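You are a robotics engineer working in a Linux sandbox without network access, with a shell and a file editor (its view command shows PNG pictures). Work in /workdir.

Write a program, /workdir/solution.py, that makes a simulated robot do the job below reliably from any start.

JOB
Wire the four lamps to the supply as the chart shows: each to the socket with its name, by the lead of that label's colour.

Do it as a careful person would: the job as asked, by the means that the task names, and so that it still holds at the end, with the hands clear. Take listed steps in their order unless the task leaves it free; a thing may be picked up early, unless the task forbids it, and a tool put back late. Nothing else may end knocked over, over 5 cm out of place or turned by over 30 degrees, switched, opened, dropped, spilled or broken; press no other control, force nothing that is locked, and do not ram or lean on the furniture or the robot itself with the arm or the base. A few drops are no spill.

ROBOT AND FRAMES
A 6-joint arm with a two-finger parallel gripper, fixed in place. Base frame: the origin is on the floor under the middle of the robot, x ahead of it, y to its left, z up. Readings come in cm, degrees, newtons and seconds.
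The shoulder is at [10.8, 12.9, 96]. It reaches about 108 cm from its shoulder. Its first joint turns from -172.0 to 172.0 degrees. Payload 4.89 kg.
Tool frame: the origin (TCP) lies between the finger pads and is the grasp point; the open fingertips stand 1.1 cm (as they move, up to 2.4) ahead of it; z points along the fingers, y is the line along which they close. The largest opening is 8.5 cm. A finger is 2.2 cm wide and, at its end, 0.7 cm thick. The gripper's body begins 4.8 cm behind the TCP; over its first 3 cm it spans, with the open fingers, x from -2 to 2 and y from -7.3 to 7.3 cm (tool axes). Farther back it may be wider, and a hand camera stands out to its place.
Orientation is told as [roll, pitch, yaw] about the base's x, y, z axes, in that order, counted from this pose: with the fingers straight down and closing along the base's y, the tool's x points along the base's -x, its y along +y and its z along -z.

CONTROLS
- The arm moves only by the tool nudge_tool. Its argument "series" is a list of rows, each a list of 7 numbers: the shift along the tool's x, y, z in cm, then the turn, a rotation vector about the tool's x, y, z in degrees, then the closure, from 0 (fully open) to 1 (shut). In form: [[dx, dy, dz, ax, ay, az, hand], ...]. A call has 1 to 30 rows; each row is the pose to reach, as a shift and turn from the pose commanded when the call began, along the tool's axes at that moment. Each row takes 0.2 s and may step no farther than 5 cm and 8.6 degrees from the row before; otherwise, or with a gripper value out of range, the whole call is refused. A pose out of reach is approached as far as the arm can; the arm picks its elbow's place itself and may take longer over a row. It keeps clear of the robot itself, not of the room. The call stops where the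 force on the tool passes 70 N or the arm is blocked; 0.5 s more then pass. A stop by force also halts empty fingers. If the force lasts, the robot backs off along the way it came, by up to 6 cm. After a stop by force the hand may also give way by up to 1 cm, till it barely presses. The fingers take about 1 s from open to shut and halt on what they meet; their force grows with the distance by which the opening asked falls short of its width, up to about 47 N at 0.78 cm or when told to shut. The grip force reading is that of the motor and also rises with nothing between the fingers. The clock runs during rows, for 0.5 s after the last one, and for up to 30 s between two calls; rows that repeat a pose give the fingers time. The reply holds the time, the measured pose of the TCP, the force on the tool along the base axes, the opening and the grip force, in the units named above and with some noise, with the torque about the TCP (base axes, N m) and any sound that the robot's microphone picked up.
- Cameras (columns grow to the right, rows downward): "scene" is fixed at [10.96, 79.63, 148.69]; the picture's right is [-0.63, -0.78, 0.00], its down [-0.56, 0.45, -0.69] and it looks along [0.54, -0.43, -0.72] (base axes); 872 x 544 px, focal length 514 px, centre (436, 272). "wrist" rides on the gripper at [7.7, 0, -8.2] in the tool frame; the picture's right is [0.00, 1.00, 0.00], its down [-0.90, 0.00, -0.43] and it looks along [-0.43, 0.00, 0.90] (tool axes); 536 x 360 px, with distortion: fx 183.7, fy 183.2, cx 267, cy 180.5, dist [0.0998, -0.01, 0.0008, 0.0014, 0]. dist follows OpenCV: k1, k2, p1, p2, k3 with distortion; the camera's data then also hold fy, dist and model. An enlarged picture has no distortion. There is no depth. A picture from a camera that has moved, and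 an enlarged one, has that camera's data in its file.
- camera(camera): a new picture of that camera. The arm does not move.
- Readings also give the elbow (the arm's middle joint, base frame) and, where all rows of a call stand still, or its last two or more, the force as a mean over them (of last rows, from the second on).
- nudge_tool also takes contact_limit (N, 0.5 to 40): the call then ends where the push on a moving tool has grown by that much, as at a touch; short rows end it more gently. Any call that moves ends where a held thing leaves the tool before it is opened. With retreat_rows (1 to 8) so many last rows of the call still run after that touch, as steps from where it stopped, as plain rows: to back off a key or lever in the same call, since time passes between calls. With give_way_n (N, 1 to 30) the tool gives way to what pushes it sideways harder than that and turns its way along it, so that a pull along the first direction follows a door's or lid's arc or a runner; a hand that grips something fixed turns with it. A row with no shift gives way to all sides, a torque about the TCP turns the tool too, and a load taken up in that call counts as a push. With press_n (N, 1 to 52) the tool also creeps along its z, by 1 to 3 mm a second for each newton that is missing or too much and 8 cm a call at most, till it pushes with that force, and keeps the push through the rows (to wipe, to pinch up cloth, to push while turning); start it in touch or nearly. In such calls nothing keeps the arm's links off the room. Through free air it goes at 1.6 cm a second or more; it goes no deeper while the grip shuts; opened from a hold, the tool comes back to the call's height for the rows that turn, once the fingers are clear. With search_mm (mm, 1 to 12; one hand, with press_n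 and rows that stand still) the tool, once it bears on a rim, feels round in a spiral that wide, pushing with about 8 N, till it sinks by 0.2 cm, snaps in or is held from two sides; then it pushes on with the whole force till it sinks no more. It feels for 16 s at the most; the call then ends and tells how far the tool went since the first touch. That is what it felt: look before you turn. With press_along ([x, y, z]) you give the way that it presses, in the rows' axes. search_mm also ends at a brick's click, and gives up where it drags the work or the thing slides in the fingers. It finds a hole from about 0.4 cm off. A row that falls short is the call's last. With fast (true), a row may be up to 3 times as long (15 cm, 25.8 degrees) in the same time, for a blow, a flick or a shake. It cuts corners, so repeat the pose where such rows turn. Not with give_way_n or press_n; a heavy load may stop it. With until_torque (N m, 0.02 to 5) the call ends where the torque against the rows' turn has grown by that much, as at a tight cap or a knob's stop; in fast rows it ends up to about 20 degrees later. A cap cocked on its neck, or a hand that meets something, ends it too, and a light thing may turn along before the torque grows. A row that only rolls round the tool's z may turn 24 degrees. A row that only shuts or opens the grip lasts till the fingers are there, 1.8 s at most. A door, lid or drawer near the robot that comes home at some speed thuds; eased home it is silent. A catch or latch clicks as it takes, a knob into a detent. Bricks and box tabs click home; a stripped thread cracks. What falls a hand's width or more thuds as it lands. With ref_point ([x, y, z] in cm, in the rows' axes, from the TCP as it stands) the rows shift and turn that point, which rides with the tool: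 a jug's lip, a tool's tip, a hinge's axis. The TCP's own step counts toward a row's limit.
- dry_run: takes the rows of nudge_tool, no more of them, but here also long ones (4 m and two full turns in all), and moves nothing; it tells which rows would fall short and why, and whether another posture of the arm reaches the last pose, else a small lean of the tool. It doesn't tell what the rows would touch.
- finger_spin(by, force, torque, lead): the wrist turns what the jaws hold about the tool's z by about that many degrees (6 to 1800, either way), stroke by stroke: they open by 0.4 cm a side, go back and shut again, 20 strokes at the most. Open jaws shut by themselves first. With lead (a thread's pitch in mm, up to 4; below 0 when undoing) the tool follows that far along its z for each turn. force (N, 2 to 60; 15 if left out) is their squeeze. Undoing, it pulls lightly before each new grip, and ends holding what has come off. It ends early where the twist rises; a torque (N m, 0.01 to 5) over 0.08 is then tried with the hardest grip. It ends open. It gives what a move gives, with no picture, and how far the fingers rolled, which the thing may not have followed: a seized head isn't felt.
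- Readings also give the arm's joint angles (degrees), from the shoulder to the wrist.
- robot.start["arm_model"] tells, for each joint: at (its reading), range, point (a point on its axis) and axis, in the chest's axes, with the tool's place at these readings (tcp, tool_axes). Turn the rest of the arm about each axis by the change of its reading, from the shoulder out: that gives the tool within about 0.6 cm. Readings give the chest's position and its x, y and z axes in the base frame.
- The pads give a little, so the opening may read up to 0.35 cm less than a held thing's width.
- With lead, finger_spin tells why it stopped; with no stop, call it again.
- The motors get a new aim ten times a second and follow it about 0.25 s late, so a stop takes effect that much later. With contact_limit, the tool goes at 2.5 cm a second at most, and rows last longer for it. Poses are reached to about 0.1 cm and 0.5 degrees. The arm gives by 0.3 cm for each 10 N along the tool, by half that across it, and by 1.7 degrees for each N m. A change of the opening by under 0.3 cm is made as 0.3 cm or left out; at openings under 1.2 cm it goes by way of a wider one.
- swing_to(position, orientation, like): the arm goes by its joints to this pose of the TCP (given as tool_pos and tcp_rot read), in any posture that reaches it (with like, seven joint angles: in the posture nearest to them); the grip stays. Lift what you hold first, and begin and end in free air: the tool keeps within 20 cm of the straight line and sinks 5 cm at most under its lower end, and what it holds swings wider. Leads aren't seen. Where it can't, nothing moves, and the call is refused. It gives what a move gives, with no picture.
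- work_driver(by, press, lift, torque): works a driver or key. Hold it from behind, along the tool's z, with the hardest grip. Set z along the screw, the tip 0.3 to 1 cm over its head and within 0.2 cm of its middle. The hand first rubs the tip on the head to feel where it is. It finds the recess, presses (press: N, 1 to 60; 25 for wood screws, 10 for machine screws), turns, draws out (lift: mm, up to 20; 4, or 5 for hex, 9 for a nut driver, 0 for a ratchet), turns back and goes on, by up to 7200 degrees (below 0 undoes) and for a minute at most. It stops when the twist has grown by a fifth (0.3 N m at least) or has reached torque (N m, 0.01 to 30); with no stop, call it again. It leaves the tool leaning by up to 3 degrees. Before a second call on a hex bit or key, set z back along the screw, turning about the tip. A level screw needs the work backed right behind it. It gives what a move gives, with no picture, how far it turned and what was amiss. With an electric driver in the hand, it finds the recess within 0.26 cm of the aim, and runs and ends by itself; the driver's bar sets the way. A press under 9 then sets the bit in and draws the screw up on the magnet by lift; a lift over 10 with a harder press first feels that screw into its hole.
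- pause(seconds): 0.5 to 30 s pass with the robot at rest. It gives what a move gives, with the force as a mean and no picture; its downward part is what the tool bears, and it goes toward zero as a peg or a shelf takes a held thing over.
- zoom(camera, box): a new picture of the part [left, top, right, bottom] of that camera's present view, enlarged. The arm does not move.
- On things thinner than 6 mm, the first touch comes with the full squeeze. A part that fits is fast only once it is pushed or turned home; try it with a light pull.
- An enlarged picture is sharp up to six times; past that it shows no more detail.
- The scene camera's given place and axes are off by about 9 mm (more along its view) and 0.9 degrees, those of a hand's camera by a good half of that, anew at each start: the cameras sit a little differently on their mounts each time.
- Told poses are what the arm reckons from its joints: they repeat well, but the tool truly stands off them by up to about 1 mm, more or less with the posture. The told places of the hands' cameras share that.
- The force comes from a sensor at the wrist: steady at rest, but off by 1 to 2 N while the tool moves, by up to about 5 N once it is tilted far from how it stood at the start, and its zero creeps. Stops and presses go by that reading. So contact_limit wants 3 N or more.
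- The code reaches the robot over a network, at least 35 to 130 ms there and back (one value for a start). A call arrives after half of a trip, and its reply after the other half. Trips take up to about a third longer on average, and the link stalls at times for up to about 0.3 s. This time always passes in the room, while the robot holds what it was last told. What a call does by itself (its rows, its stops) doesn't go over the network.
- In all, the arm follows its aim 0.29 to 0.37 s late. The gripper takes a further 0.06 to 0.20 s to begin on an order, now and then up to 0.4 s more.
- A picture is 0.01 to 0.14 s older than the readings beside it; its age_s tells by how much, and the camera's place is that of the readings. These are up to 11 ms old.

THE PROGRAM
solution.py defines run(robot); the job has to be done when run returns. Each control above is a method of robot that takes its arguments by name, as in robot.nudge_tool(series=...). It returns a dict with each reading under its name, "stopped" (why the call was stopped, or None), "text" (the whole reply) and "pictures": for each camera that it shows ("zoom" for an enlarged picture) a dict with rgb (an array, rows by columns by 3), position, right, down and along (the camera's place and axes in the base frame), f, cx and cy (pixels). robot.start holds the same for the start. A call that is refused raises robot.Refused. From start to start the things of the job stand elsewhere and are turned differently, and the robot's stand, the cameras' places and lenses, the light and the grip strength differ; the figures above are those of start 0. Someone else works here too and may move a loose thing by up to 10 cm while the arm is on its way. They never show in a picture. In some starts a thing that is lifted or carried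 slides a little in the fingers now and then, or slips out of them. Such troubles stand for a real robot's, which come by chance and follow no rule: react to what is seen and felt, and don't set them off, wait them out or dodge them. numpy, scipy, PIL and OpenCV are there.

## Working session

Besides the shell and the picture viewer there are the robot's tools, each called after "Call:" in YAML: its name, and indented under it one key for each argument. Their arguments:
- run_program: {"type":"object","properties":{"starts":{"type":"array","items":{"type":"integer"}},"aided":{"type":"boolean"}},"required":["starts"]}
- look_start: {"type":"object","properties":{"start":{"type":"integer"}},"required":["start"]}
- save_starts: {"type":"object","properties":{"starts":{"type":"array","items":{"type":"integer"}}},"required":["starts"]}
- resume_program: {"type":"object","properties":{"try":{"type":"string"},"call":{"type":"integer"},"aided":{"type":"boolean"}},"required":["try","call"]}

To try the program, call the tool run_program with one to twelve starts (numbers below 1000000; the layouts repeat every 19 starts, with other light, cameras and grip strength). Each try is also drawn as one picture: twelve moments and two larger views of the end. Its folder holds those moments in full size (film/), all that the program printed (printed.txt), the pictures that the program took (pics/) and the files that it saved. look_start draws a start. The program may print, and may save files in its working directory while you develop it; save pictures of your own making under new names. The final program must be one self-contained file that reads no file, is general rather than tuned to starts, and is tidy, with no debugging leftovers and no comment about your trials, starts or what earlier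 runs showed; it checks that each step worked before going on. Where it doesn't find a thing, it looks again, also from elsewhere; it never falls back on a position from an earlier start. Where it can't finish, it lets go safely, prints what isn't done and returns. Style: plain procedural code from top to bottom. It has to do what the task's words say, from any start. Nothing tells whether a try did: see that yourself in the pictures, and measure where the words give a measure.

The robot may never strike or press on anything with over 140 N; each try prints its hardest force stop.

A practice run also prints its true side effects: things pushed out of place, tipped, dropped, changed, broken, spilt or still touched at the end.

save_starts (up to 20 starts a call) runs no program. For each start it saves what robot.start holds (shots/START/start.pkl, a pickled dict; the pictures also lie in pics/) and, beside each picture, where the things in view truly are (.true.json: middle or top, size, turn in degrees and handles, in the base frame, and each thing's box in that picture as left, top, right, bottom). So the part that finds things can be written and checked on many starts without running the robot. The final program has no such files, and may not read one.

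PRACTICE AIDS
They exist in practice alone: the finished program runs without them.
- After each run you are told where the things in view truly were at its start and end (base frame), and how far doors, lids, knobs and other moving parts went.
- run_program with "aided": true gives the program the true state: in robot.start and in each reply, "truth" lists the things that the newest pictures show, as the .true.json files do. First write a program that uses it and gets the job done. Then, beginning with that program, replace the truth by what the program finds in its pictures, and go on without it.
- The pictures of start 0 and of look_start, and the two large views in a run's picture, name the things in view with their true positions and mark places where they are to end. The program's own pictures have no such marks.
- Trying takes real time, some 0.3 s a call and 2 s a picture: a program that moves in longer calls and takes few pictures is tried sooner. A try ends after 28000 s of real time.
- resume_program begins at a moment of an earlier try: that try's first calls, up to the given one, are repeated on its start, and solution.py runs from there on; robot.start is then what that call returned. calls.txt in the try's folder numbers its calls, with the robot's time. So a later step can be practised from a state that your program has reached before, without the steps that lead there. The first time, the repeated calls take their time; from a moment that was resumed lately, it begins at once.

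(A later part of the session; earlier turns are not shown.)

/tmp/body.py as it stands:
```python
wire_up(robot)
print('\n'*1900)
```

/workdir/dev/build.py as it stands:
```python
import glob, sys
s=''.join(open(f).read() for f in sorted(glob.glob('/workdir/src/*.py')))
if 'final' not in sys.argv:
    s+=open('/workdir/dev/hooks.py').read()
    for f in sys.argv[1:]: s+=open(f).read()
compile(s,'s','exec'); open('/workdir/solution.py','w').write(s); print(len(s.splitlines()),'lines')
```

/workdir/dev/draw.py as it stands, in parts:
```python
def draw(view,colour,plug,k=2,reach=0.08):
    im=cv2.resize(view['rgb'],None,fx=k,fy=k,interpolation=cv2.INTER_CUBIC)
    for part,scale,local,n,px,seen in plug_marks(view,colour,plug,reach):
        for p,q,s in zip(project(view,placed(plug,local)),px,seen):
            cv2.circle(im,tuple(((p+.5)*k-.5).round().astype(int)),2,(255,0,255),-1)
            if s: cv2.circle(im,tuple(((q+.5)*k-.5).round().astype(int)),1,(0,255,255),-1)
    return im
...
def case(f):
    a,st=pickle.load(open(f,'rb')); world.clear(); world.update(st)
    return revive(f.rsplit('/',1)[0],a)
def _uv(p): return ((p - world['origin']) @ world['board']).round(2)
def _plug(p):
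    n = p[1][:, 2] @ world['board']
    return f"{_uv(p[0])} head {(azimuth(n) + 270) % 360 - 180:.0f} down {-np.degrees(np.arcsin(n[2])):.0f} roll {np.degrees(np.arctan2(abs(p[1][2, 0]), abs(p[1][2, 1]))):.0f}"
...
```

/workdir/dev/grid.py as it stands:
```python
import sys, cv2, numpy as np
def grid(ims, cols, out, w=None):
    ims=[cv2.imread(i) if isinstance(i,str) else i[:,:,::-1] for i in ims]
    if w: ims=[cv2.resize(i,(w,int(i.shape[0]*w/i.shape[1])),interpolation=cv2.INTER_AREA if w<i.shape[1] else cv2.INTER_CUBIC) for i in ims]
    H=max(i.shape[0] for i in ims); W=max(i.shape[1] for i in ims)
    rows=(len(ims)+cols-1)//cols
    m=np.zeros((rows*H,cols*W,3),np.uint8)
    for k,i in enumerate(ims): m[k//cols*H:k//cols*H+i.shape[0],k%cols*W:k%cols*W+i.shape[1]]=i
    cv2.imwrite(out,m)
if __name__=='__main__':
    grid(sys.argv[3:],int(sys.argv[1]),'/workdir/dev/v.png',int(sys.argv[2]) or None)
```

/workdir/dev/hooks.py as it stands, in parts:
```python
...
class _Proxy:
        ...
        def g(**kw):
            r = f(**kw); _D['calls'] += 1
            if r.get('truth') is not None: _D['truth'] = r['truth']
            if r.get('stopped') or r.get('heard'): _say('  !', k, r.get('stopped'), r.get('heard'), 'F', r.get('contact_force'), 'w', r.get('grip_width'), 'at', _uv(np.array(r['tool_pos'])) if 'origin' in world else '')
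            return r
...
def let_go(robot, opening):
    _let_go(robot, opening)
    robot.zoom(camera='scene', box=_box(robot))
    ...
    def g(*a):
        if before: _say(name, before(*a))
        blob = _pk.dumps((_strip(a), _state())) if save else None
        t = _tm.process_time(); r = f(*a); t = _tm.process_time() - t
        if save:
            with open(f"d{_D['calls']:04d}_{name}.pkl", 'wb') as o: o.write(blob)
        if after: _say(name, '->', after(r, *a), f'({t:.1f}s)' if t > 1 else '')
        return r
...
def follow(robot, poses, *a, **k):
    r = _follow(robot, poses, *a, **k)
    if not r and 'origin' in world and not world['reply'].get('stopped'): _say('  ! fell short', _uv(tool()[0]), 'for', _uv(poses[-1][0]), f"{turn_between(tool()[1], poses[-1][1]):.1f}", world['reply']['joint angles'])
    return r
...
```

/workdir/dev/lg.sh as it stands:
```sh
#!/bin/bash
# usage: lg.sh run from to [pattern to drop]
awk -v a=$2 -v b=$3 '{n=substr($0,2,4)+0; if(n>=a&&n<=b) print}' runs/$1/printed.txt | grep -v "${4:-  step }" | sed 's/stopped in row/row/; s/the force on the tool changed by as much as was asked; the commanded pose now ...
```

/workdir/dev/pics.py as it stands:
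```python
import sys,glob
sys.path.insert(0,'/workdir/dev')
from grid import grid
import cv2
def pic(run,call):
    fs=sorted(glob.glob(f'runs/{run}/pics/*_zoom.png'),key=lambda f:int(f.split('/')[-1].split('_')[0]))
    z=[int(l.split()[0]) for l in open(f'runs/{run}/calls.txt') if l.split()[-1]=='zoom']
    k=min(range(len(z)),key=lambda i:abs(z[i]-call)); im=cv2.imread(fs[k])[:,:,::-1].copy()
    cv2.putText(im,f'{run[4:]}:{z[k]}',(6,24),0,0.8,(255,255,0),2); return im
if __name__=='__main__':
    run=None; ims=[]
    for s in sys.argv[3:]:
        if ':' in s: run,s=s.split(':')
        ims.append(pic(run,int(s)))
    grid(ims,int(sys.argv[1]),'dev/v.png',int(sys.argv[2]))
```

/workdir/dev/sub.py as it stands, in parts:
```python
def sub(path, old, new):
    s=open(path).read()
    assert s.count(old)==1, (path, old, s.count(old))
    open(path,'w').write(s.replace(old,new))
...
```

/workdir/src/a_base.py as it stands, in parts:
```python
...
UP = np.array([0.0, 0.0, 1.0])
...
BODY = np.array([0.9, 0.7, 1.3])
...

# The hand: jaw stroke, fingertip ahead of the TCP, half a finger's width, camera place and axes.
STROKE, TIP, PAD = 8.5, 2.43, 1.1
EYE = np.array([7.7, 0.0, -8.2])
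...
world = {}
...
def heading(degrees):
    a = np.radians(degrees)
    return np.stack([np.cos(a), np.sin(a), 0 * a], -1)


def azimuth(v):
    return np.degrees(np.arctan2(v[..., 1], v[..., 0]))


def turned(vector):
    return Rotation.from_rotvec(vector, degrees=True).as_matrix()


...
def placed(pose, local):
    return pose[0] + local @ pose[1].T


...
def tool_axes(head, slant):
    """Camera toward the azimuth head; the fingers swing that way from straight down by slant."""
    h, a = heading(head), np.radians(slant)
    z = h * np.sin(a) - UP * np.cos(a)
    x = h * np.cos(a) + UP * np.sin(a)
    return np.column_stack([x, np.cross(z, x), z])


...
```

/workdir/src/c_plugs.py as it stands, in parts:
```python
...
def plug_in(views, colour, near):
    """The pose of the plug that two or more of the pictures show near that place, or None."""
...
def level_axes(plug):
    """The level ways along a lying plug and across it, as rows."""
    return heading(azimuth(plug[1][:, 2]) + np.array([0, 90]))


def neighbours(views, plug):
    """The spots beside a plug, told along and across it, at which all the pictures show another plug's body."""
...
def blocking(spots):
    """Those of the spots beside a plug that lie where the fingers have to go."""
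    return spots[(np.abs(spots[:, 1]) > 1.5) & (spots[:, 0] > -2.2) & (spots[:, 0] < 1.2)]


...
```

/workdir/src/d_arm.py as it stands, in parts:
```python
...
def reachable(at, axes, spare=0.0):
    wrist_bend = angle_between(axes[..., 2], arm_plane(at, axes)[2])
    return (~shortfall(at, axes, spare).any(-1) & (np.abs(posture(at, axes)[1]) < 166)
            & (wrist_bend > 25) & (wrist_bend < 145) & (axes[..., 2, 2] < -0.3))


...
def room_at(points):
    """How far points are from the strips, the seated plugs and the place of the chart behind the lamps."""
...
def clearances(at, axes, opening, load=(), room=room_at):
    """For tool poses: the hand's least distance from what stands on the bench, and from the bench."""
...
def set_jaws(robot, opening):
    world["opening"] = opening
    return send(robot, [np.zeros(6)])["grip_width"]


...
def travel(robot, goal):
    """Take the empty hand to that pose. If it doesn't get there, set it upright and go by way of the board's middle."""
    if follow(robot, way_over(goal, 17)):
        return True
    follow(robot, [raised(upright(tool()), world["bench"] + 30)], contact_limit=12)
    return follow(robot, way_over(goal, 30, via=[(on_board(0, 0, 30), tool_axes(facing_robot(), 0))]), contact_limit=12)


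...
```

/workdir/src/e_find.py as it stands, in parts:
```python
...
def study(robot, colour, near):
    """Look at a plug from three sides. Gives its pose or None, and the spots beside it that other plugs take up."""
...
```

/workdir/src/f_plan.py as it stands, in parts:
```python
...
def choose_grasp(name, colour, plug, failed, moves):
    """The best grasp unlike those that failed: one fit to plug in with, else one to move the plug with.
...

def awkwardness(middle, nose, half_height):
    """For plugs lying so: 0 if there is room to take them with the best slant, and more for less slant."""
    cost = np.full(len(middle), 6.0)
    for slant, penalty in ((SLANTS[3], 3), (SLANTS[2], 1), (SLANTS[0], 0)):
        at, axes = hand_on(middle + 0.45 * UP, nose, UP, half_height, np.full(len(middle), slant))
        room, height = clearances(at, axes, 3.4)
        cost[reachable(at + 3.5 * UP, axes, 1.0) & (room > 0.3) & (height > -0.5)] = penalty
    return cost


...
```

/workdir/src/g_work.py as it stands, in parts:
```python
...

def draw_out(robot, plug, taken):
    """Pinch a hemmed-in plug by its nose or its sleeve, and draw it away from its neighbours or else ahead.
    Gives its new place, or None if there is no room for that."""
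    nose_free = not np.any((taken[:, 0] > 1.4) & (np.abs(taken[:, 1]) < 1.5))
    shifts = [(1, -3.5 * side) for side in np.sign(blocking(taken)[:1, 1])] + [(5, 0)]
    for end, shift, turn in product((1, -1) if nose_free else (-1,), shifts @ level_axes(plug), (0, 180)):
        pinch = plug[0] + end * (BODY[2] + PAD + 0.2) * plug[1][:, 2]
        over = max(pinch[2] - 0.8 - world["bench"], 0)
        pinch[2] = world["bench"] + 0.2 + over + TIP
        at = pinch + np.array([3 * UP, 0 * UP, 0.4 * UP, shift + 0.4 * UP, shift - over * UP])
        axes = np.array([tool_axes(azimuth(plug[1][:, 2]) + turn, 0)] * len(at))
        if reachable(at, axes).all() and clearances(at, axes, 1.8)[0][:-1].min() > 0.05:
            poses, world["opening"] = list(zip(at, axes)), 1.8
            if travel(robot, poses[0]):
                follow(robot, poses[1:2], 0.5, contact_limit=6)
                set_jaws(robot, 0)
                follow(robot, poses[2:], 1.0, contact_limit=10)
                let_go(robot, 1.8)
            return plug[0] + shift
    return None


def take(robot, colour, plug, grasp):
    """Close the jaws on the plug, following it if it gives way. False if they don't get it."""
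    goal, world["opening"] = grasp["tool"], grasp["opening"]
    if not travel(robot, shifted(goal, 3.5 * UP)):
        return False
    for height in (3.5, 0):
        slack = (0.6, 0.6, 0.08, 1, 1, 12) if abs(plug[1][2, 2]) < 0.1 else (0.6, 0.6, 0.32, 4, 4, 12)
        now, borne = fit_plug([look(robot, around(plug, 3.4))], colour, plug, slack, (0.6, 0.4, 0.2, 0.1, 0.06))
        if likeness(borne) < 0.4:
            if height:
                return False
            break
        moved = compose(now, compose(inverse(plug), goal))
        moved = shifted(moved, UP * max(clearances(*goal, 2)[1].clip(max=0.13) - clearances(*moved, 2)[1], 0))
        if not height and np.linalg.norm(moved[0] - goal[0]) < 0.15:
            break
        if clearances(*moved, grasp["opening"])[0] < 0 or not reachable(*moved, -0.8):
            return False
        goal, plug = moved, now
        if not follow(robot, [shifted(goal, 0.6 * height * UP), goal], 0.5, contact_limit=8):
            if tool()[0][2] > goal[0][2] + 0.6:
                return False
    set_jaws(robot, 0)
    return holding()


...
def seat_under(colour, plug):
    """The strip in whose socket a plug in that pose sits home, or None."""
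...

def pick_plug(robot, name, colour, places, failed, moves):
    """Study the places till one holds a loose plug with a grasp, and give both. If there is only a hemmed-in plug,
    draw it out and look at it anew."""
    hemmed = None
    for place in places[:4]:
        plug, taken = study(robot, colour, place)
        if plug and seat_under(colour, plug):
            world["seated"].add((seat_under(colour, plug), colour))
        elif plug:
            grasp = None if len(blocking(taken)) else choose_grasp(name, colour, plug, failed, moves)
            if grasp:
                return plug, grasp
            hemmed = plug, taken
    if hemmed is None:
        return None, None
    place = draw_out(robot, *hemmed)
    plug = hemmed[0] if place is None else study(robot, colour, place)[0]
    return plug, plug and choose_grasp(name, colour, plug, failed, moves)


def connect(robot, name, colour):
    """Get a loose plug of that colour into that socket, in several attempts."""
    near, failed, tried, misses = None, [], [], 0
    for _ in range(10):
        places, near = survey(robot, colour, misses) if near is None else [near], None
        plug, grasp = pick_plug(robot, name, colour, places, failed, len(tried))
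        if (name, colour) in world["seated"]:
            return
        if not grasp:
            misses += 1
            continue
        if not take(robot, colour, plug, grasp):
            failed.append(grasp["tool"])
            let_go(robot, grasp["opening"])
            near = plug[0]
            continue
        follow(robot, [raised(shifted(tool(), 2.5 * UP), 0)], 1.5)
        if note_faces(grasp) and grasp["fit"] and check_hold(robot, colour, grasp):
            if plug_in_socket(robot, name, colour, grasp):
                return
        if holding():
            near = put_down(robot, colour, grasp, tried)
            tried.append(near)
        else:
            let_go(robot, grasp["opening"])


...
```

```bash
cd /workdir && cat dev/load.py dev/draw.py | head -80; ls runs/036_start111/*.pkl | tr '\n' ' ' | sed 's#runs/036_start111/##g' | cut -c1-2500; dev/lg.sh 036_start111 50 200 | grep -v "step\|    fit" | cut -c1-200 | head -80
```

```text
import glob, pickle, json, sys, time
sys.path.insert(0,'/workdir/dev')
from grid import grid
exec(compile(''.join(open(f).read() for f in sorted(glob.glob('/workdir/src/*.py'))),'sol','exec'))
np.set_printoptions(precision=2,suppress=True,linewidth=200)
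def draw(view,colour,plug,k=2,reach=0.08):
    im=cv2.resize(view['rgb'],None,fx=k,fy=k,interpolation=cv2.INTER_CUBIC)
    for part,scale,local,n,px,seen in plug_marks(view,colour,plug,reach):
        for p,q,s in zip(project(view,placed(plug,local)),px,seen):
            cv2.circle(im,tuple(((p+.5)*k-.5).round().astype(int)),2,(255,0,255),-1)
            if s: cv2.circle(im,tuple(((q+.5)*k-.5).round().astype(int)),1,(0,255,255),-1)
    return im
def tell(plug):
    n=plug[1][:,2]; return f"{plug[0].round(2)} az {azimuth(n):.1f} down {-np.degrees(np.arcsin(n[2])):.1f} roll {np.degrees(np.arctan2(abs(plug[1][2,0]),abs(plug[1][2,1]))):.1f}"
_IDX={}
def revive(run,a):
    if isinstance(a,dict) and 'id' in a and 'axes' in a:
        if run not in _IDX: _IDX[run]=[(f,json.load(open(f))) for f in sorted(glob.glob(f"{run}/pics/*_zoom.json"))]
        at=compose(a['tool'],(EYE,EYE_AXES))[0] if 'tool' in a else a['at']
        f=min(_IDX[run],key=lambda e:np.linalg.norm(at-e[1]['position'])+abs(e[1]['f']-a['f'][0])+abs(e[1]['cx']-a['c'][0])+abs(e[1]['cy']-a['c'][1]))[0][:-4]+'png'
        return {**a,'rgb':cv2.imread(f)[:,:,::-1].copy(),'maps':{}}
    if isinstance(a,(list,tuple)): return type(a)(revive(run,b) for b in a)
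    return a
def case(f):
    a,st=pickle.load(open(f,'rb')); world.clear(); world.update(st)
    return revive(f.rsplit('/',1)[0],a)
def _uv(p): return ((p - world['origin']) @ world['board']).round(2)
def _plug(p):
    n = p[1][:, 2] @ world['board']
    return f"{_uv(p[0])} head {(azimuth(n) + 270) % 360 - 180:.0f} down {-np.degrees(np.arcsin(n[2])):.0f} roll {np.degrees(np.arctan2(abs(p[1][2, 0]), abs(p[1][2, 1]))):.0f}"
def _held(h):
    n = h[1][:, 2]; a = np.degrees(np.arctan2(n[2], n[0]))
    gap = BODY[2] - max((np.array([s * PAD, 0, TIP]) - h[0]) @ n for s in (1, -1))
    return f"{h[0].round(3)} a {a:.1f} yaw {np.degrees(np.arcsin(n[1])):.1f} gap {gap:.2f}"
def label(im,t): cv2.putText(im,str(t),(6,30),0,1,(255,255,0),2); return im

def draw_held(view,colour,held,k=2):
    im=cv2.resize(view['rgb'],None,fx=k,fy=k,interpolation=cv2.INTER_CUBIC)
    plug=compose(view['tool'],held); scale=view["f"][0] / np.linalg.norm(plug[0] - view["at"]); out={}
    E=held_edges(held,colour)
    for name,(local,n,px) in held_marks(view,colour,held,E,0.06).items():
        r=E[name][2]*scale; pr=project(view,placed(plug,local))
        out[name]=round(float(np.median(np.sum((px-pr)*n,-1))),3) if len(local) else None
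        for p,q in zip(pr+n*scale*r,px+n*scale*r):
            cv2.circle(im,tuple(((p+.5)*k-.5).round().astype(int)),3,(255,0,255),-1)
            cv2.circle(im,tuple(((q+.5)*k-.5).round().astype(int)),1,(0,255,255),-1)
    return im,out
d0013_calibrate.pkl d0022_choose_grasp.pkl d0022_plug_in.pkl d0024_fit.pkl d0026_fit.pkl d0029_pose_in_hand.pkl d0031_pose_in_hand.pkl d0035_pose_in_hand.pkl d0035_socket_seen.pkl d0052_connect.pkl d0061_choose_grasp.pkl d0061_plug_in.pkl d0067_choose_grasp.pkl d0067_plug_in.pkl d0069_fit.pkl d0071_fit.pkl d0073_resting_place.pkl d0084_choose_grasp.pkl d0084_plug_in.pkl d0086_fit.pkl d0088_fit.pkl d0091_pose_in_hand.pkl d0093_pose_in_hand.pkl d0098_pose_in_hand.pkl d0098_socket_seen.pkl d0115_connect.pkl d0124_choose_grasp.pkl d0124_plug_in.pkl d0126_fit.pkl d0128_fit.pkl d0131_pose_in_hand.pkl d0133_pose_in_hand.pkl d0138_pose_in_hand.pkl d0138_socket_seen.pkl d0157_connect.pkl d0166_choose_grasp.pkl d0166_plug_in.pkl d0175_choose_grasp.pkl d0175_plug_in.pkl d0184_choose_grasp.pkl d0184_plug_in.pkl d0193_choose_grasp.pkl d0193_plug_in.pkl d0199_plug_in.pkl d0205_choose_grasp.pkl d0205_plug_in.pkl d0214_choose_grasp.pkl d0214_plug_in.pkl d0220_plug_in.pkl d0226_plug_in.pkl d0232_choose_grasp.pkl d0232_plug_in.pkl d0241_choose_grasp.pkl d0241_plug_in.pkl d0247_plug_in.pkl d0253_plug_in.pkl d0259_choose_grasp.pkl d0259_plug_in.pkl d0268_choose_grasp.pkl d0268_plug_in.pkl d0274_plug_in.pkl d0280_plug_in.pkl d0286_choose_grasp.pkl d0286_plug_in.pkl d0295_choose_grasp.pkl d0295_plug_in.pkl d0301_plug_in.pkl d0307_plug_in.pkl d0313_choose_grasp.pkl d0313_plug_in.pkl d0322_choose_grasp.pkl d0322_plug_in.pkl d0328_plug_in.pkl d0334_plug_in.pkl d0340_choose_grasp.pkl d0340_plug_in.pkl d0349_choose_grasp.pkl d0349_plug_in.pkl d0355_plug_in.pkl d0361_plug_in.pkl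 d0367_choose_grasp.pkl d0367_connect.pkl d0367_plug_in.pkl d0376_choose_grasp.pkl d0376_plug_in.pkl d0385_choose_grasp.pkl d0385_plug_in.pkl d0394_choose_grasp.pkl d0394_plug_in.pkl d0400_choose_grasp.pkl d0400_plug_in.pkl d0409_choose_grasp.pkl d0409_plug_in.pkl d0415_plug_in.pkl d0421_choose_grasp.pkl d0421_plug_in.pkl d0430_choose_grasp.pkl d0430_plug_in.pkl d0436_plug_in.pkl d0442_plug_in.pkl d0448_choose_grasp.pkl d0448_plug_in.pkl d0457_choose_grasp.pkl d0457_plug_in.pkl d0463_plug_in.pkl d0469_plug_in.pkl d0475_choose_grasp.pkl d0475_plug_in.pkl d0484_choose_grasp.pkl d0484_plug_in.pkl d0490_plug_in.pkl d0496_choose_grasp.pkl d0496_plug_in.pkl d0505_choose_grasp.pkl d0505_plug_in.pkl d0511_plug_in.pkl d0517_plug_in.pkl d0523_choose_grasp.pkl d0523_plug_in.pkl d0532_choose_grasp.pkl d0532_plug_in.pkl d0538_plug_in.pkl d0544_plug_in.pkl d0550_choose_grasp.pkl d0550_plug_in.pkl d0559_choose_grasp.pkl d055
[  52   97.4] come_clear -> at [ 3.88  9.3  29.92] 
[  52   97.4] connect -> ======= lamp red True (4.2s)
[  52   97.4] connect ======= lamp green
[  55   98.8] survey -> [[18.0, 10.0], [22.7, 9.3]] 
[  61  105.7] plug_in -> [17.85  9.94  0.64] head -8 down 0 roll 3 (1.3s)
[  61  105.7] choose_grasp -> None 
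[  67  112.9] plug_in -> [22.61  9.3   0.62] head -8 down 0 roll 1 (1.7s)
[  67  112.9] choose_grasp -> fit False cost 0.0 w 1.8 open 3.4 held [0.15 0.   2.03] a 10.0 yaw -0.0 gap 0.30 
[  72  122.7] take -> True width 1.8 
[  73  124.1] resting_place -> [22.5  -9.    0.71] head 0 down 0 roll 0 (1.1s)
[  84  148.6] plug_in -> [22.32 -8.82  0.63] head -10 down 0 roll 0 (1.2s)
[  84  148.6] choose_grasp -> fit True cost 0.0 w 1.8 open 3.4 held [-0.53  0.    2.22] a 60.0 yaw 0.0 gap 0.30 
[  89  158.2] take -> True width 1.8 
[  91  159.6] pose_in_hand -> [-0.48  0.    2.19] a 60.7 yaw 0.1 gap 0.31 borne 4.6 est tilt 89.2 
[  93  179.5] pose_in_hand -> [-0.53 -0.01  2.25] a 59.0 yaw 0.0 gap 0.31 borne 4.9 est tilt 1.6 
[  93  179.5] bring_over -> True at [-3.99 11.02  9.84] 
[  98  185.5] pose_in_hand -> [-0.53 -0.01  2.24] a 59.5 yaw -0.1 gap 0.31 borne 4.7 est tilt 0.5 
[  98  185.5] socket_seen -> [-0.03 -0.05  0.  ] 
[  99  186.9] cords_at -> - 
[  99  186.9] take_aim -> [-0.51 -0.01  2.21] a 59.5 yaw -0.1 gap 0.29 tip [ 0.66 -0.01  4.19] 
[ 100  188.5] line_up -> err [-0.01 -0.04  0.02] 0.4 
[ 106  195.4]   ! nudge_tool None snap F [-0.5, -0.3, 9.0] w 1.8 at [-4.14 10.87  6.34]
[ 109  200.9] press -> True 0.04 
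[ 115  216.4] come_clear -> at [-4.03  9.34 30.01] 
[ 115  216.4] connect -> ======= lamp green True (9.4s)
[ 115  216.4] connect ======= supply red
[ 118  217.8] survey -> [[-21.3, -6.0], [-4.0, 29.0]] 
[ 124  225.1] plug_in -> [-21.29  -5.98   0.65] head -36 down 0 roll 0 (2.1s)
[ 124  225.1] choose_grasp -> fit True cost 3.0 w 1.8 open 3.4 held [-0.44  0.    2.31] a 54.0 yaw 0.0 gap 0.30 
[ 129  235.9] take -> True width 1.8 
[ 131  237.3] pose_in_hand -> [-0.41  0.    2.33] a 55.8 yaw 0.0 gap 0.37 borne 4.9 est tilt 88.5 
[ 133  249.8] pose_in_hand -> [-0.43 -0.    2.36] a 54.2 yaw 0.1 gap 0.34 borne 4.9 est tilt 1.6 
[ 133  249.8] bring_over -> True at [-8.97 -1.59 10.6 ] 
[ 138  255.8] pose_in_hand -> [-0.46  0.01  2.37] a 55.0 yaw 0.4 gap 0.36 borne 4.8 est tilt 1.0 
[ 138  255.8] socket_seen -> [-0.02 -0.09  0.  ] 
[ 139  257.3] cords_at -> - 
[ 139  257.3] take_aim -> [-0.44  0.01  2.35] a 55.0 yaw 0.4 gap 0.35 tip [0.88 0.02 4.23] 
[ 142  262.5] line_up -> err [-0.    0.01  0.02] 0.3 
[ 148  269.5]   ! nudge_tool None snap F [-0.9, -0.7, 10.8] w 1.8 at [-9.13 -1.79  7.14]
[ 151  274.9] press -> True 0.02 
[ 157  292.6] come_clear -> at [ -9.02 -10.59  30.05] 
[ 157  292.6] connect -> ======= supply red True (4.5s)
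[ 157  292.6] connect ======= supply green
[ 160  294.7] survey -> [[17.9, 10.2]] 
[ 166  301.4] plug_in -> [17.38 10.18  1.46] head 22 down 27 roll 90 (1.2s)
[ 166  301.4] choose_grasp -> None 
[ 166  301.4] draw_out -> APART None 0 
[ 166  301.4] choose_grasp -> None 
[ 169  306.9] survey -> [[18.8, 10.2]] 
[ 175  314.0] plug_in -> [17.37 10.16  1.5 ] head 22 down 27 roll 90 (2.0s)
[ 175  314.0] choose_grasp -> None 
[ 175  314.0] draw_out -> APART None 0 
[ 175  314.0] choose_grasp -> None 
[ 178  318.7] survey -> [[17.4, 10.3]] 
[ 184  325.6] plug_in -> [17.39 10.17  1.49] head 22 down 27 roll 90 (1.9s)
[ 184  325.6] choose_grasp -> None 
[ 184  325.6] draw_out -> APART None 0 
[ 184  325.6] choose_grasp -> None 
[ 187  330.1] survey -> [[18.0, 10.2], [-0.9, 18.8], [10.7, 23.4]] 
[ 193  336.5] plug_in -> [17.26 10.08  1.71] head 23 down 28 roll 89 (1.4s)
[ 193  336.5] choose_grasp -> None 
[ 199  345.5] plug_in -> None 
```

```bash
cd /workdir && python3 dev/pics.py 3 600 036_start111:57 59 61 162 164 166
```

```text
(no output)
```

View /workdir/dev/v.png

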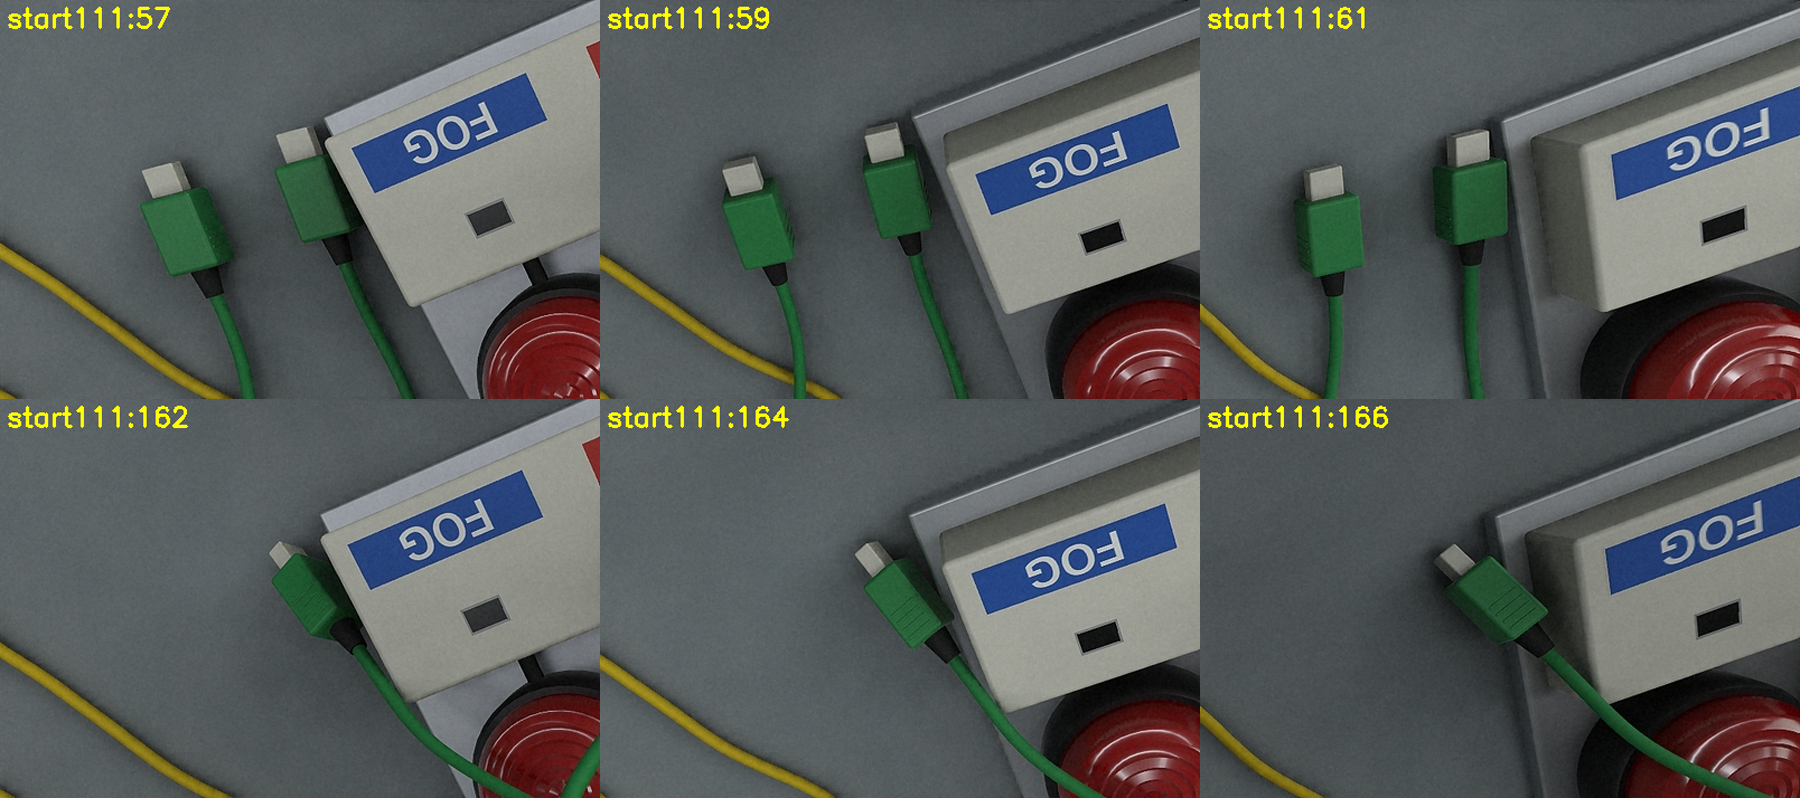

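```bash
cd /workdir && cat > /tmp/hem.py <<'EOF'
exec(open('/workdir/dev/load.py').read()); exec(open('dev/draw.py').read())
import os
seen=[]
for f in sorted(glob.glob('runs/0[23]*/d*_choose_grasp.pkl')):
    try:
        a,st=pickle.load(open(f,'rb'))
    except Exception as e: continue
    if len(a)!=5: continue
    world.clear(); world.update(st)
    if 'shoulder' not in world: continue
    plug=a[2]
    if room_at(plug[0])>3.5: continue
    key=(f.split('/')[1],)+tuple(_uv(plug[0]).round(0))
    if key in seen: continue
    seen.append(key)
    try: g=choose_grasp(a[0],a[1],plug,[],0)
    except Exception as e: print(f,'ERR',e); continue
    print(f,a[1],_plug(plug),'room %.1f'%room_at(plug[0]), g and (g['fit'],round(g['cost'],1),g['opening']))
EOF
python3 /tmp/hem.py
```

```text
runs/020_start0/d0076_choose_grasp.pkl green [17.98  5.07  0.63] head -6 down 0 roll 0 room 2.8 (False, np.float64(0.0), np.float64(3.4000000000000004))
runs/020_start2/d0022_choose_grasp.pkl red [-17.57   8.12   0.67] head -6 down -0 roll 1 room 1.1 None
runs/020_start2/d0139_choose_grasp.pkl red [-16.79   6.42   1.31] head -8 down 21 roll 87 room 1.4 (True, np.float64(3.2), np.float64(3.0))
runs/020_start9/d0353_choose_grasp.pkl yellow [16.12  0.63  1.73] head 109 down 24 roll 65 room 2.1 (True, np.float64(2.0), np.float64(3.0))
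runs/020_start9/d0367_choose_grasp.pkl yellow [16.71  2.8   1.06] head 113 down -0 roll 36 room 3.4 (False, np.float64(2.1), np.float64(3.4000000000000004))
runs/023_start5/d0607_choose_grasp.pkl blue [-18.7    7.29   1.51] head -87 down 35 roll 2 room 2.5 (True, np.float64(0.0), np.float64(3.4000000000000004))
runs/025_start10/d0529_choose_grasp.pkl blue [ 0.82 -6.5   1.96] head -10 down 52 roll 8 room 2.1 (True, np.float64(0.1), np.float64(3.4000000000000004))
runs/027_start16/d0064_choose_grasp.pkl green [17.88  9.84  0.65] head -8 down -1 roll 7 room 1.4 None
runs/027_start16/d0349_choose_grasp.pkl green [14.95 15.11  1.76] head 89 down 4 roll 83 room -0.0 None
runs/027_start18/d0022_choose_grasp.pkl red [-18.13  10.04   0.69] head 8 down 0 roll 0 room 1.6 None
runs/027_start18/d0150_choose_grasp.pkl red [-18.61   9.74   1.57] head -57 down 35 roll 0 room 2.4 (True, np.float64(1.1), np.float64(3.4000000000000004))
runs/028_start16/d0045_choose_grasp.pkl green [14.95 14.96  1.83] head 90 down 4 roll 86 room 0.1 None
runs/028_start16/d0076_choose_grasp.pkl green [19.58 14.79  1.1 ] head 89 down 19 roll 5 room 3.2 (False, np.float64(0.0), np.float64(3.4000000000000004))
runs/029_start44/d0022_choose_grasp.pkl red [-18.2   11.87   0.79] head -6 down -3 roll 21 room 1.7 None
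runs/029_start44/d0129_choose_grasp.pkl red [-18.86   9.44   1.49] head -52 down 33 roll 0 room 2.6 (True, np.float64(0.9), np.float64(3.4000000000000004))
runs/029_start54/d0085_choose_grasp.pkl green [17.87  9.85  0.66] head -8 down 0 roll 3 room 1.4 None
runs/029_start54/d0192_choose_grasp.pkl green [17.59 10.58  1.31] head 24 down 21 roll 89 room 1.4 (False, np.float64(7.9), np.float64(2.0999999999999996))
runs/036_start107/d0121_choose_grasp.pkl red [-15.25  -5.88   0.66] head -34 down -0 roll 0 room 3.2 (False, np.float64(0.0), np.float64(3.4000000000000004))
runs/036_start111/d0061_choose_grasp.pkl green [17.85  9.94  0.64] head -8 down 0 roll 3 room 1.4 None
runs/036_start111/d0166_choose_grasp.pkl green [17.38 10.18  1.46] head 22 down 27 roll 90 room 1.4 None
runs/036_start111/d0175_choose_grasp.pkl green [17.37 10.16  1.5 ] head 22 down 27 roll 90 room 1.4 None
runs/037_start111/d0021_choose_grasp.pkl green [17.72 10.26  1.23] head 25 down 19 roll 90 room 1.5 (False, np.float64(7.7), np.float64(2.0999999999999996))
runs/038_start111/d0022_choose_grasp.pkl green [17.74 10.39  1.25] head 26 down 20 roll 90 room 1.5 (False, np.float64(7.6), np.float64(2.0999999999999996))
```

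```bash
cd /workdir && cat dev/sub.py && cat > /tmp/p.py <<'EOF'
exec(open('/workdir/dev/sub.py').read())
s=open(G).read()
i=s.index('def draw_out('); j=s.index('def take(')
s=s[:i]+'''def draw_out(robot, plug, taken):
    """Pinch a hemmed-in plug and draw it into the open. Gives its new place, or None if there is no room for that."""
    poses, world["opening"] = pinch_way(plug, taken), PINCH
    if poses is None or not travel(robot, poses[0]):
        return None
    follow(robot, poses[1:2], 0.5, contact_limit=6)
    set_jaws(robot, 0)
    follow(robot, poses[2:], 1.0, contact_limit=10)
    let_go(robot, PINCH)
    return plug[0] + poses[3][0] - poses[2][0]


'''+s[j:]
i=s.index('def pick_plug('); j=s.index('def connect(')
s=s[:i]+'''def pick_plug(robot, name, colour, places, failed, moves):
    """Study the places till one holds a loose plug with a grasp, and give both. A plug that is hemmed in is drawn
    out and looked at anew."""
    for place in places[:4]:
        plug, taken = study(robot, colour, place)
        if plug and seat_under(colour, plug):
            world["seated"].add((seat_under(colour, plug), colour))
        elif plug:
            grasp = None if len(blocking(taken)) else choose_grasp(name, colour, plug, failed, moves)
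            if not grasp:
                drawn = draw_out(robot, plug, taken)
                plug = plug if drawn is None else study(robot, colour, drawn)[0]
                grasp = plug and choose_grasp(name, colour, plug, failed, moves)
            if grasp:
                return plug, grasp
    return None, None


'''+s[j:]
open(G,'w').write(s)
sub(F,'''def awkwardness(''','''def pinch_way(plug, taken):
    """Tool poses that come down on a plug's nose or sleeve, draw it away from its neighbours or else ahead,
    and lower it; None if there is no room. Beside a wall the hand leans, turns or stays a little higher."""
    ends = (-1,) if np.any((taken[:, 0] > 1.4) & (np.abs(taken[:, 1]) < 1.5)) else (1, -1)
    shifts = [(1, -3.5 * side) for side in np.sign(blocking(taken)[:1, 1])] + [(5, 0), (4, 3), (4, -3)]
    end, rank, turn, yaw, lean, rise = np.array(list(product(
        ends, range(len(shifts)), (0, 180), (0, -20, 20), (0, -15, 15), (0, 0.35)))).T
    shift, head = (shifts @ level_axes(plug))[rank.astype(int)], azimuth(plug[1][:, 2]) + yaw
    axes = turned(lean[:, None] * heading(head)) @ turned(np.outer(head + turn, UP)) @ tool_axes(0, 0)
    tip = plug[0] + np.outer(end * (BODY[2] + PAD + 0.2), plug[1][:, 2])
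    over = np.maximum(tip[:, 2] - 0.8 - world["bench"], 0)
    tip[:, 2] = world["bench"] + 0.2 + over + np.maximum(rise, np.abs(lean) / 45)
    at = tip - TIP * axes[..., 2]
    at = np.stack([at - 3 * axes[..., 2], at, at + 0.4 * UP, at + shift + 0.4 * UP, at + shift - np.outer(over, UP)])
    axes = np.broadcast_to(axes, (len(at), *axes.shape))
    room = clearances(at, axes, PINCH)[0][:-1].min(0)
    cost = (np.abs(yaw) / 20 + np.abs(lean) / 15 + 3 * rise + 0.4 * rank - 0.6 * end + 10 * np.maximum(0.2 - room, 0)
            + np.maximum(3 - room_at(plug[0] + shift), 0))
    good = np.flatnonzero(reachable(at, axes).all(0) & (room > -0.2))
    if not len(good):
        return None
    best = good[np.argmin(cost[good])]
    return list(zip(at[:, best], axes[:, best]))


def awkwardness(''')
sub(A,'''# The hand: jaw stroke, fingertip ahead of the TCP, half a finger's width, camera place and axes.
STROKE, TIP, PAD = 8.5, 2.43, 1.1''','''# The hand: jaw stroke, opening for a pinch, fingertip ahead of the TCP, half a finger's width, camera place and axes.
STROKE, PINCH, TIP, PAD = 8.5, 1.8, 2.43, 1.1''')
EOF
python3 /tmp/p.py
cat > /tmp/hem2.py <<'EOF'
exec(open('/workdir/dev/load.py').read()); exec(open('dev/draw.py').read())
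fs="""020_start2/d0022 027_start16/d0064 027_start16/d0349 027_start18/d0022 028_start16/d0045 029_start44/d0022 029_start54/d0085 029_start54/d0192 036_start111/d0061 036_start111/d0166 036_start111/d0175 037_start111/d0021""".split()
def show(plug,taken):
    t=time.time(); P=pinch_way(plug,taken); t=time.time()-t
    if P is None: print('   None'); return
    tip=placed(P[1],TIP*UP); z=P[1][1][:,2]@world['board']
    print('   tip',_uv(tip),'end %.1f'%((tip-plug[0])@plug[1][:,2]),'z',z.round(2),'yaw %.0f'%(azimuth(P[1][1][:,0])-azimuth(plug[1][:,2])),'shift',((P[3][0]-P[2][0])@world['board']).round(1),'room',np.array([clearances(*p,PINCH)[0] for p in P]),'low %.2f'%clearances(*P[1],PINCH)[1],'%.2fs'%t)
for f in fs:
    a=case(f'runs/{f}_choose_grasp.pkl'); plug=a[2]
    print(f,_plug(plug)); show(plug,np.zeros((0,2)))
for f in ['036_start105/d0233','036_start105/d0347','036_start105/d0377']:
    for g in sorted(glob.glob('runs/'+f[:-1]+'*_plug_in.pkl')):
        a=case(g); plug=plug_in(*a)
        if plug: 
            taken=neighbours(a[0],plug); print(g,_plug(plug),len(taken),len(blocking(taken))); show(plug,taken)
EOF
python3 /tmp/hem2.py; dev/lg.sh 036_start105 215 420 | grep -v "step\|    fit" | cut -c1-180
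```

```text
def sub(path, old, new):
    s=open(path).read()
    assert s.count(old)==1, (path, old, s.count(old))
    open(path,'w').write(s.replace(old,new))
def cut(path, first, before, new):
    s=open(path).read(); i=s.index(first); j=s.index(before,i+1) if before else len(s)
    open(path,'w').write(s[:i]+new+s[j:])
A,B,C,D,E,F,G=('/workdir/src/%s.py'%n for n in ('a_base','b_strips','c_plugs','d_arm','e_find','f_plan','g_work'))
H='/workdir/dev/hooks.py'
020_start2/d0022 [-17.57   8.12   0.67] head -6 down -0 roll 1
   tip [-17.85   5.53   0.2 ] end 2.6 z [ 0.  0. -1.] yaw 0 shift [-0.5 -5.   0. ] room [1.99 0.99 1.01 2.28 2.03] low 0.20 0.15s
027_start16/d0064 [17.88  9.84  0.65] head -8 down -1 roll 7
   tip [17.53  7.27  0.53] end 2.6 z [-0.26  0.04 -0.97] yaw 0 shift [-0.7 -5.   0. ] room [1.26 0.16 0.4  1.56 1.39] low 0.12 0.18s
027_start16/d0349 [14.95 15.11  1.76] head 89 down 4 roll 83
   tip [17.54 15.06  0.99] end 2.6 z [ 0.  0. -1.] yaw 0 shift [ 5.  -0.1  0. ] room [0.9  0.55 0.56 4.09 3.81] low 0.99 0.27s
027_start18/d0022 [-18.13  10.04   0.69] head 8 down 0 roll 0
   tip [-17.78   7.46   0.53] end 2.6 z [ 0.26  0.03 -0.97] yaw 0 shift [ 0.7 -5.   0. ] room [1.49 0.4  0.61 1.83 1.68] low 0.12 0.14s
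028_start16/d0045 [14.95 14.96  1.83] head 90 down 4 roll 86
   tip [17.54 14.95  1.04] end 2.6 z [ 0.  0. -1.] yaw 0 shift [ 5. -0.  0.] room [0.96 0.59 0.59 4.14 3.84] low 1.04 0.27s
029_start44/d0022 [-18.2   11.87   0.79] head -6 down -3 roll 21
   tip [-18.46   9.29   0.33] end 2.6 z [ 0.  0. -1.] yaw 0 shift [-0.5 -5.   0. ] room [1.01 0.12 0.12 2.35 2.3 ] low 0.33 0.19s
029_start54/d0085 [17.87  9.85  0.66] head -8 down 0 roll 3
   tip [17.51  7.27  0.53] end 2.6 z [-0.26  0.04 -0.97] yaw 0 shift [-0.7 -5.   0. ] room [1.23 0.14 0.38 1.56 1.38] low 0.12 0.18s
029_start54/d0192 [17.59 10.58  1.31] head 24 down 21 roll 89
   tip [18.58  8.37  0.53] end 2.5 z [-0.24 -0.11 -0.97] yaw 0 shift [ 2.  -4.6  0. ] room [1.74 0.55 0.86 4.07 4.  ] low 0.12 0.26s
036_start111/d0061 [17.85  9.94  0.64] head -8 down 0 roll 3
   tip [17.49  7.37  0.53] end 2.6 z [-0.26  0.04 -0.97] yaw -0 shift [ 2.4 -4.4  0. ] room [1.22 0.13 0.37 3.85 3.78] low 0.12 0.18s
036_start111/d0166 [17.38 10.18  1.46] head 22 down 27 roll 90
   tip [18.26  8.04  0.53] end 2.5 z [-0.24 -0.1  -0.97] yaw 0 shift [ 1.9 -4.6  0. ] room [1.46 0.43 0.62 4.14 4.07] low 0.12 0.29s
036_start111/d0175 [17.37 10.16  1.5 ] head 22 down 27 roll 90
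   tip [18.26  8.01  0.53] end 2.5 z [-0.24 -0.1  -0.97] yaw 0 shift [ 1.9 -4.6  0. ] room [1.45 0.43 0.61 4.15 4.08] low 0.12 0.30s
037_start111/d0021 [17.72 10.26  1.23] head 25 down 19 roll 90
   tip [18.77  8.04  0.2 ] end 2.7 z [ 0.  0. -1.] yaw -0 shift [ 2.1 -4.5  0. ] room [1.1  0.35 0.39 3.87 3.56] low 0.20 0.32s
runs/036_start105/d0232_plug_in.pkl [35.19  7.62  0.66] head 71 down 0 roll 2 5 5
   tip [37.64  6.75  0.2 ] end 2.6 z [ 0.  0. -1.] yaw 0 shift [2.1 3.  0. ] room [12.52 11.79 11.89  9.01  8.91] low 0.20 0.41s
runs/036_start105/d0340_plug_in.pkl [-33.2    9.61   0.64] head -87 down 0 roll 1 13 9
   tip [-35.79   9.49   0.2 ] end 2.6 z [ 0.  0. -1.] yaw 0 shift [-0.8 -3.5  0. ] room [ 9.81  9.08  9.18 12.61 12.52] low 0.20 0.65s
runs/036_start105/d0346_plug_in.pkl [-33.56  11.96   0.66] head -111 down -2 roll 2 15 9
   tip [-35.99  12.88   0.2 ] end 2.6 z [ 0.  0. -1.] yaw 0 shift [0.3 3.6 0. ] room [6.55 5.82 5.92 2.4  2.31] low 0.20 0.50s
runs/036_start105/d0376_plug_in.pkl [-35.5    4.75   1.07] head -73 down 2 roll 74 13 7
   tip [-37.98   3.98   0.38] end 2.6 z [ 0.  0. -1.] yaw 0 shift [ 0.1 -3.6  0. ] room [15.18 14.45 14.55 16.41 15.95] low 0.38 0.54s
[ 217  400.1] come_clear -> at [  8.88 -10.12  29.99] 
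[ 217  400.1] connect -> ======= supply green True (5.0s)
[ 217  400.1] connect ======= supply yellow
[ 220  402.1] survey -> [[33.2, 4.7], [35.3, 7.5]] 
[ 226  409.2] plug_in -> [33.13  4.85  0.67] head 71 down -0 roll 1 (2.1s)
[ 232  416.9] plug_in -> [35.19  7.62  0.66] head 71 down 0 roll 2 (1.7s)
[ 239  434.4] draw_out -> APART [37.3  10.59  0.66] 5 
[ 245  442.4] plug_in -> [36.75 10.63  0.64] head 77 down 0 roll 1 (2.0s)
[ 245  442.4] choose_grasp -> fit True cost 0.5 w 1.8 open 3.4 held [-0.46  0.    2.32] a 54.0 yaw 0.0 gap 0.30 
[ 250  454.4] take -> True width 1.79 
[ 252  455.8] pose_in_hand -> [-0.39  0.03  2.29] a 54.6 yaw 0.5 gap 0.33 borne 4.9 est tilt 89.3 
[ 255  481.6] pose_in_hand -> [-0.4   0.04  2.33] a 52.9 yaw 0.5 gap 0.31 borne 4.9 est tilt 1.6 
[ 255  481.6] bring_over -> True at [-3.1  -1.49 10.49] 
[ 260  487.4] pose_in_hand -> [-0.42  0.04  2.33] a 53.8 yaw 0.5 gap 0.32 borne 4.7 est tilt 0.8 
[ 260  487.4] socket_seen -> [-0.01 -0.13  0.  ] 
[ 261  488.8] cords_at -> - 
[ 261  488.8] take_aim -> [-0.38  0.04  2.25] a 53.8 yaw 0.5 gap 0.28 tip [0.98 0.07 4.11] 
[ 263  492.1] line_up -> err [ 0.01 -0.01  0.  ] 0.4 
[ 270  500.1]   ! nudge_tool None snap F [4.8, -0.3, 21.6] w 1.79 at [-3.09 -1.91  7.02]
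[ 273  505.4] press -> True -0.00 
[ 279  523.0] come_clear -> at [ -3.02 -10.66  30.02] 
[ 279  523.0] connect -> ======= supply yellow True (9.2s)
[ 279  523.0] connect ======= lamp yellow
[ 282  524.8] survey -> [[28.6, 1.9]] 
[ 288  531.7] plug_in -> [28.48  1.98  0.66] head 75 down -0 roll 1 (2.3s)
[ 288  531.7] choose_grasp -> fit True cost 0.5 w 1.8 open 3.4 held [-0.46  0.    2.33] a 54.0 yaw -0.0 gap 0.30 
[ 293  544.2] take -> True width 1.79 
[ 295  545.6] pose_in_hand -> [-0.48  0.03  2.35] a 54.6 yaw 0.7 gap 0.32 borne 4.8 est tilt 89.2 
[ 298  579.3] pose_in_hand -> [-0.52  0.04  2.38] a 54.6 yaw 0.5 gap 0.33 borne 4.5 est tilt 0.5 (1.4s)
[ 299  584.7] bring_over -> True at [-12.02  10.69   8.21] (1.6s)
[ 304  589.9] pose_in_hand -> [-0.55  0.03  2.42] a 53.7 yaw 0.6 gap 0.31 borne 4.4 est tilt 0.7 (1.2s)
[ 304  589.9] socket_seen -> [-0.08 -0.08  0.  ] 
[ 305  592.3] cords_at -> - 
[ 305  592.3] take_aim -> [-0.52  0.04  2.36] a 53.7 yaw 0.6 gap 0.28 tip [0.84 0.06 4.21] (1.3s)
[ 307  595.6] line_up -> err [ 0.   -0.01  0.  ] 0.4 
[ 314  603.6]   ! nudge_tool None snap F [4.1, 0.3, 17.6] w 1.79 at [-12.08  10.48   6.21]
[ 317  608.9] press -> True -0.02 
[ 321  613.7]   ! nudge_tool row 4: LIMIT None F [5.9, 0.6, -0.2] w 3.2 at [-14.61  -3.85  11.81]
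[ 322  620.0]   ! nudge_tool row 1: LIMIT None F [6.8, 0.8, 0.0] w 3.2 at [-14.65  -4.21  11.81]
[ 325  638.1] come_clear -> at [-23.98   4.    30.03] 
[ 325  638.1] connect -> ======= lamp yellow True (7.1s)
[ 325  638.1] connect ======= supply blue
[ 328  641.6] survey -> [[-26.8, 9.9], [-29.8, 10.2], [-33.5, 10.9]] 
[ 334  648.2] plug_in -> [-33.18   9.63   0.66] head -87 down -0 roll 1 (2.2s)
[ 340  656.4] plug_in -> [-33.2    9.61   0.64] head -87 down 0 roll 1 (1.6s)
[ 346  663.8] plug_in -> [-33.56  11.96   0.66] head -111 down -2 roll 2 (2.2s)
[ 353  681.9] draw_out -> APART [-33.24  15.58   0.66] 15 
[ 359  690.7] plug_in -> [-33.04  15.5    0.64] head -115 down -0 roll 0 (2.0s)
[ 359  690.7] choose_grasp -> fit False cost 0.0 w 1.8 open 3.4 held [0.16 0.   2.02] a 10.0 yaw 0.0 gap 0.30 
[ 364  702.7] take -> True width 1.79 
[ 365  704.1] resting_place -> [-39.     3.     0.72] head -75 down -0 roll 0 (2.9s)
[ 376  729.0] plug_in -> [-35.5    4.75   1.07] head -73 down 2 roll 74 (2.2s)
[ 383  746.5] draw_out -> APART [-35.42   1.11   1.07] 13 
[ 389  754.9] plug_in -> [-35.23   1.37   0.92] head -65 down 2 roll 88 (2.1s)
[ 389  754.9] choose_grasp -> fit True cost 0.8 w 1.4 open 3.0 held [-0.39 -0.    2.13] a 60.0 yaw 0.0 gap 0.30 
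[ 394  766.8] take -> True width 1.4 
[ 396  768.1] pose_in_hand -> [-0.27  0.03  2.1 ] a 60.6 yaw 0.2 gap 0.34 borne 4.8 est tilt 87.8 
[ 399  791.8] pose_in_hand -> [-0.34  0.06  2.21] a 56.1 yaw -0.1 gap 0.31 borne 4.2 est tilt 4.3 (1.7s)
[ 399  791.8] bring_over -> True at [ 4.21 -0.05 10.59] (1.9s)
[ 404  799.1] pose_in_hand -> [-0.25  0.03  2.09] a 58.1 yaw -0.0 gap 0.30 borne 4.5 est tilt 1.6 (1.4s)
[ 404  799.1] socket_seen -> [ 0.1  -0.02  0.  ] 
[ 405  801.6] cords_at -> CORDS ['green'] 
[ 405  801.6] take_aim -> [-0.24  0.03  2.07] a 58.1 yaw -0.0 gap 0.28 tip [0.98 0.03 4.02] (1.4s)
[ 411  814.3] sweep -> SWEPT at [ 4.35 -0.04  8.45] 
[ 416  819.6] pose_in_hand -> [-0.26  0.03  2.1 ] a 58.0 yaw 0.1 gap 0.30 borne 4.6 est tilt 0.4 (1.2s)
[ 416  819.6] socket_seen -> [ 0.13 -0.03  0.  ] 
[ 417  821.9] cords_at -> CORDS ['blue'] 
[ 417  821.9] take_aim -> [-0.24  0.03  2.06] a 58.0 yaw 0.1 gap 0.28 tip [0.98 0.04 4.01] (1.3s)
```

```bash
cd /workdir && cat /tmp/green.py dev/mk.py && python3 dev/mk.py runs/036_start111/d0367_connect.pkl /tmp/green.py
```

```text
world.setdefault('popped', False)
connect(robot, 'lamp', 'green')
inspect(robot)
print('. ' + '\n' * 2990 + 'END')
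# usage: mk.py state.pkl body.py  -> builds an experiment that starts from that state
import pickle,sys,subprocess
st=pickle.load(open(sys.argv[1],'rb'))[1]; st.pop('reply')
head='''

def run(robot):
    robot = _Proxy(robot)
    world.update(_pk.loads(%r))
    world['lens']['rgb'] = np.zeros((360, 536, 3)); world['reply'] = robot.start
'''%pickle.dumps(st)
open('/tmp/exp.py','w').write(head+''.join('    '+l for l in open(sys.argv[2])))
subprocess.run(['python3','/workdir/dev/build.py','/tmp/exp.py'])
1691 lines
```

Call:
resume_program:
  try: "036_start111"
  call: 160

```text
start 111: the program ran to its end; ended at 337 s after 26 calls; force stops 0; side effects: none; picture: runs/039_start111/film.png
truly, at the start (base frame, cm): blue test lead middle [38.2, 69.1, 74.3]; blue plug middle [28.1, 61.2, 74.7], turned -41.0 degrees; blue plug middle [31.7, 58.0, 74.7], turned -41.0 degrees; red test lead middle [40.5, 58.7, 74.3]; red plug middle [33.7, 47.8, 74.7], turned -21.0 degrees; red plug middle [38.2, 46.1, 74.7], turned -21.0 degrees; green test lead middle [88.9, 35.4, 76.0]; green plug middle [77.2, 30.8, 74.7], turned -53.0 degrees; green plug middle [80.1, 27.0, 74.7], turned -53.0 degrees; yellow test lead middle [87.6, 25.8, 74.3]; yellow plug middle [81.4, 14.6, 74.7], turned -18.0 degrees; yellow plug middle [85.9, 13.0, 74.7], turned -18.0 degrees
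truly, at the end (base frame, cm): blue test lead middle [38.2, 69.1, 74.3]; blue plug middle [28.1, 61.2, 74.7], turned -41.0 degrees; blue plug middle [31.7, 58.0, 74.7], turned -41.0 degrees; red test lead middle [61.0, 49.9, 86.1]; red plug middle [51.3, 42.8, 79.5], turned -45.0 degrees; red plug middle [69.3, 42.5, 78.7], turned -44.0 degrees; green test lead middle [73.4, 40.6, 82.9]; green plug middle [75.2, 26.8, 75.3], turned -106.0 degrees; green plug middle [63.6, 48.1, 78.7], turned -45.0 degrees; yellow test lead middle [87.6, 25.8, 74.3]; yellow plug middle [81.4, 14.6, 74.7], turned -18.0 degrees; yellow plug middle [85.9, 13.0, 74.7], turned -18.0 degrees






















































































































































































































































































































































































































































































































































































































































































































































































































































































































































































































































































































































































































































































































































































































































































































































































































































































































































































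









































































































































































































































































































































































































































































































































































































































































































































































































END
```

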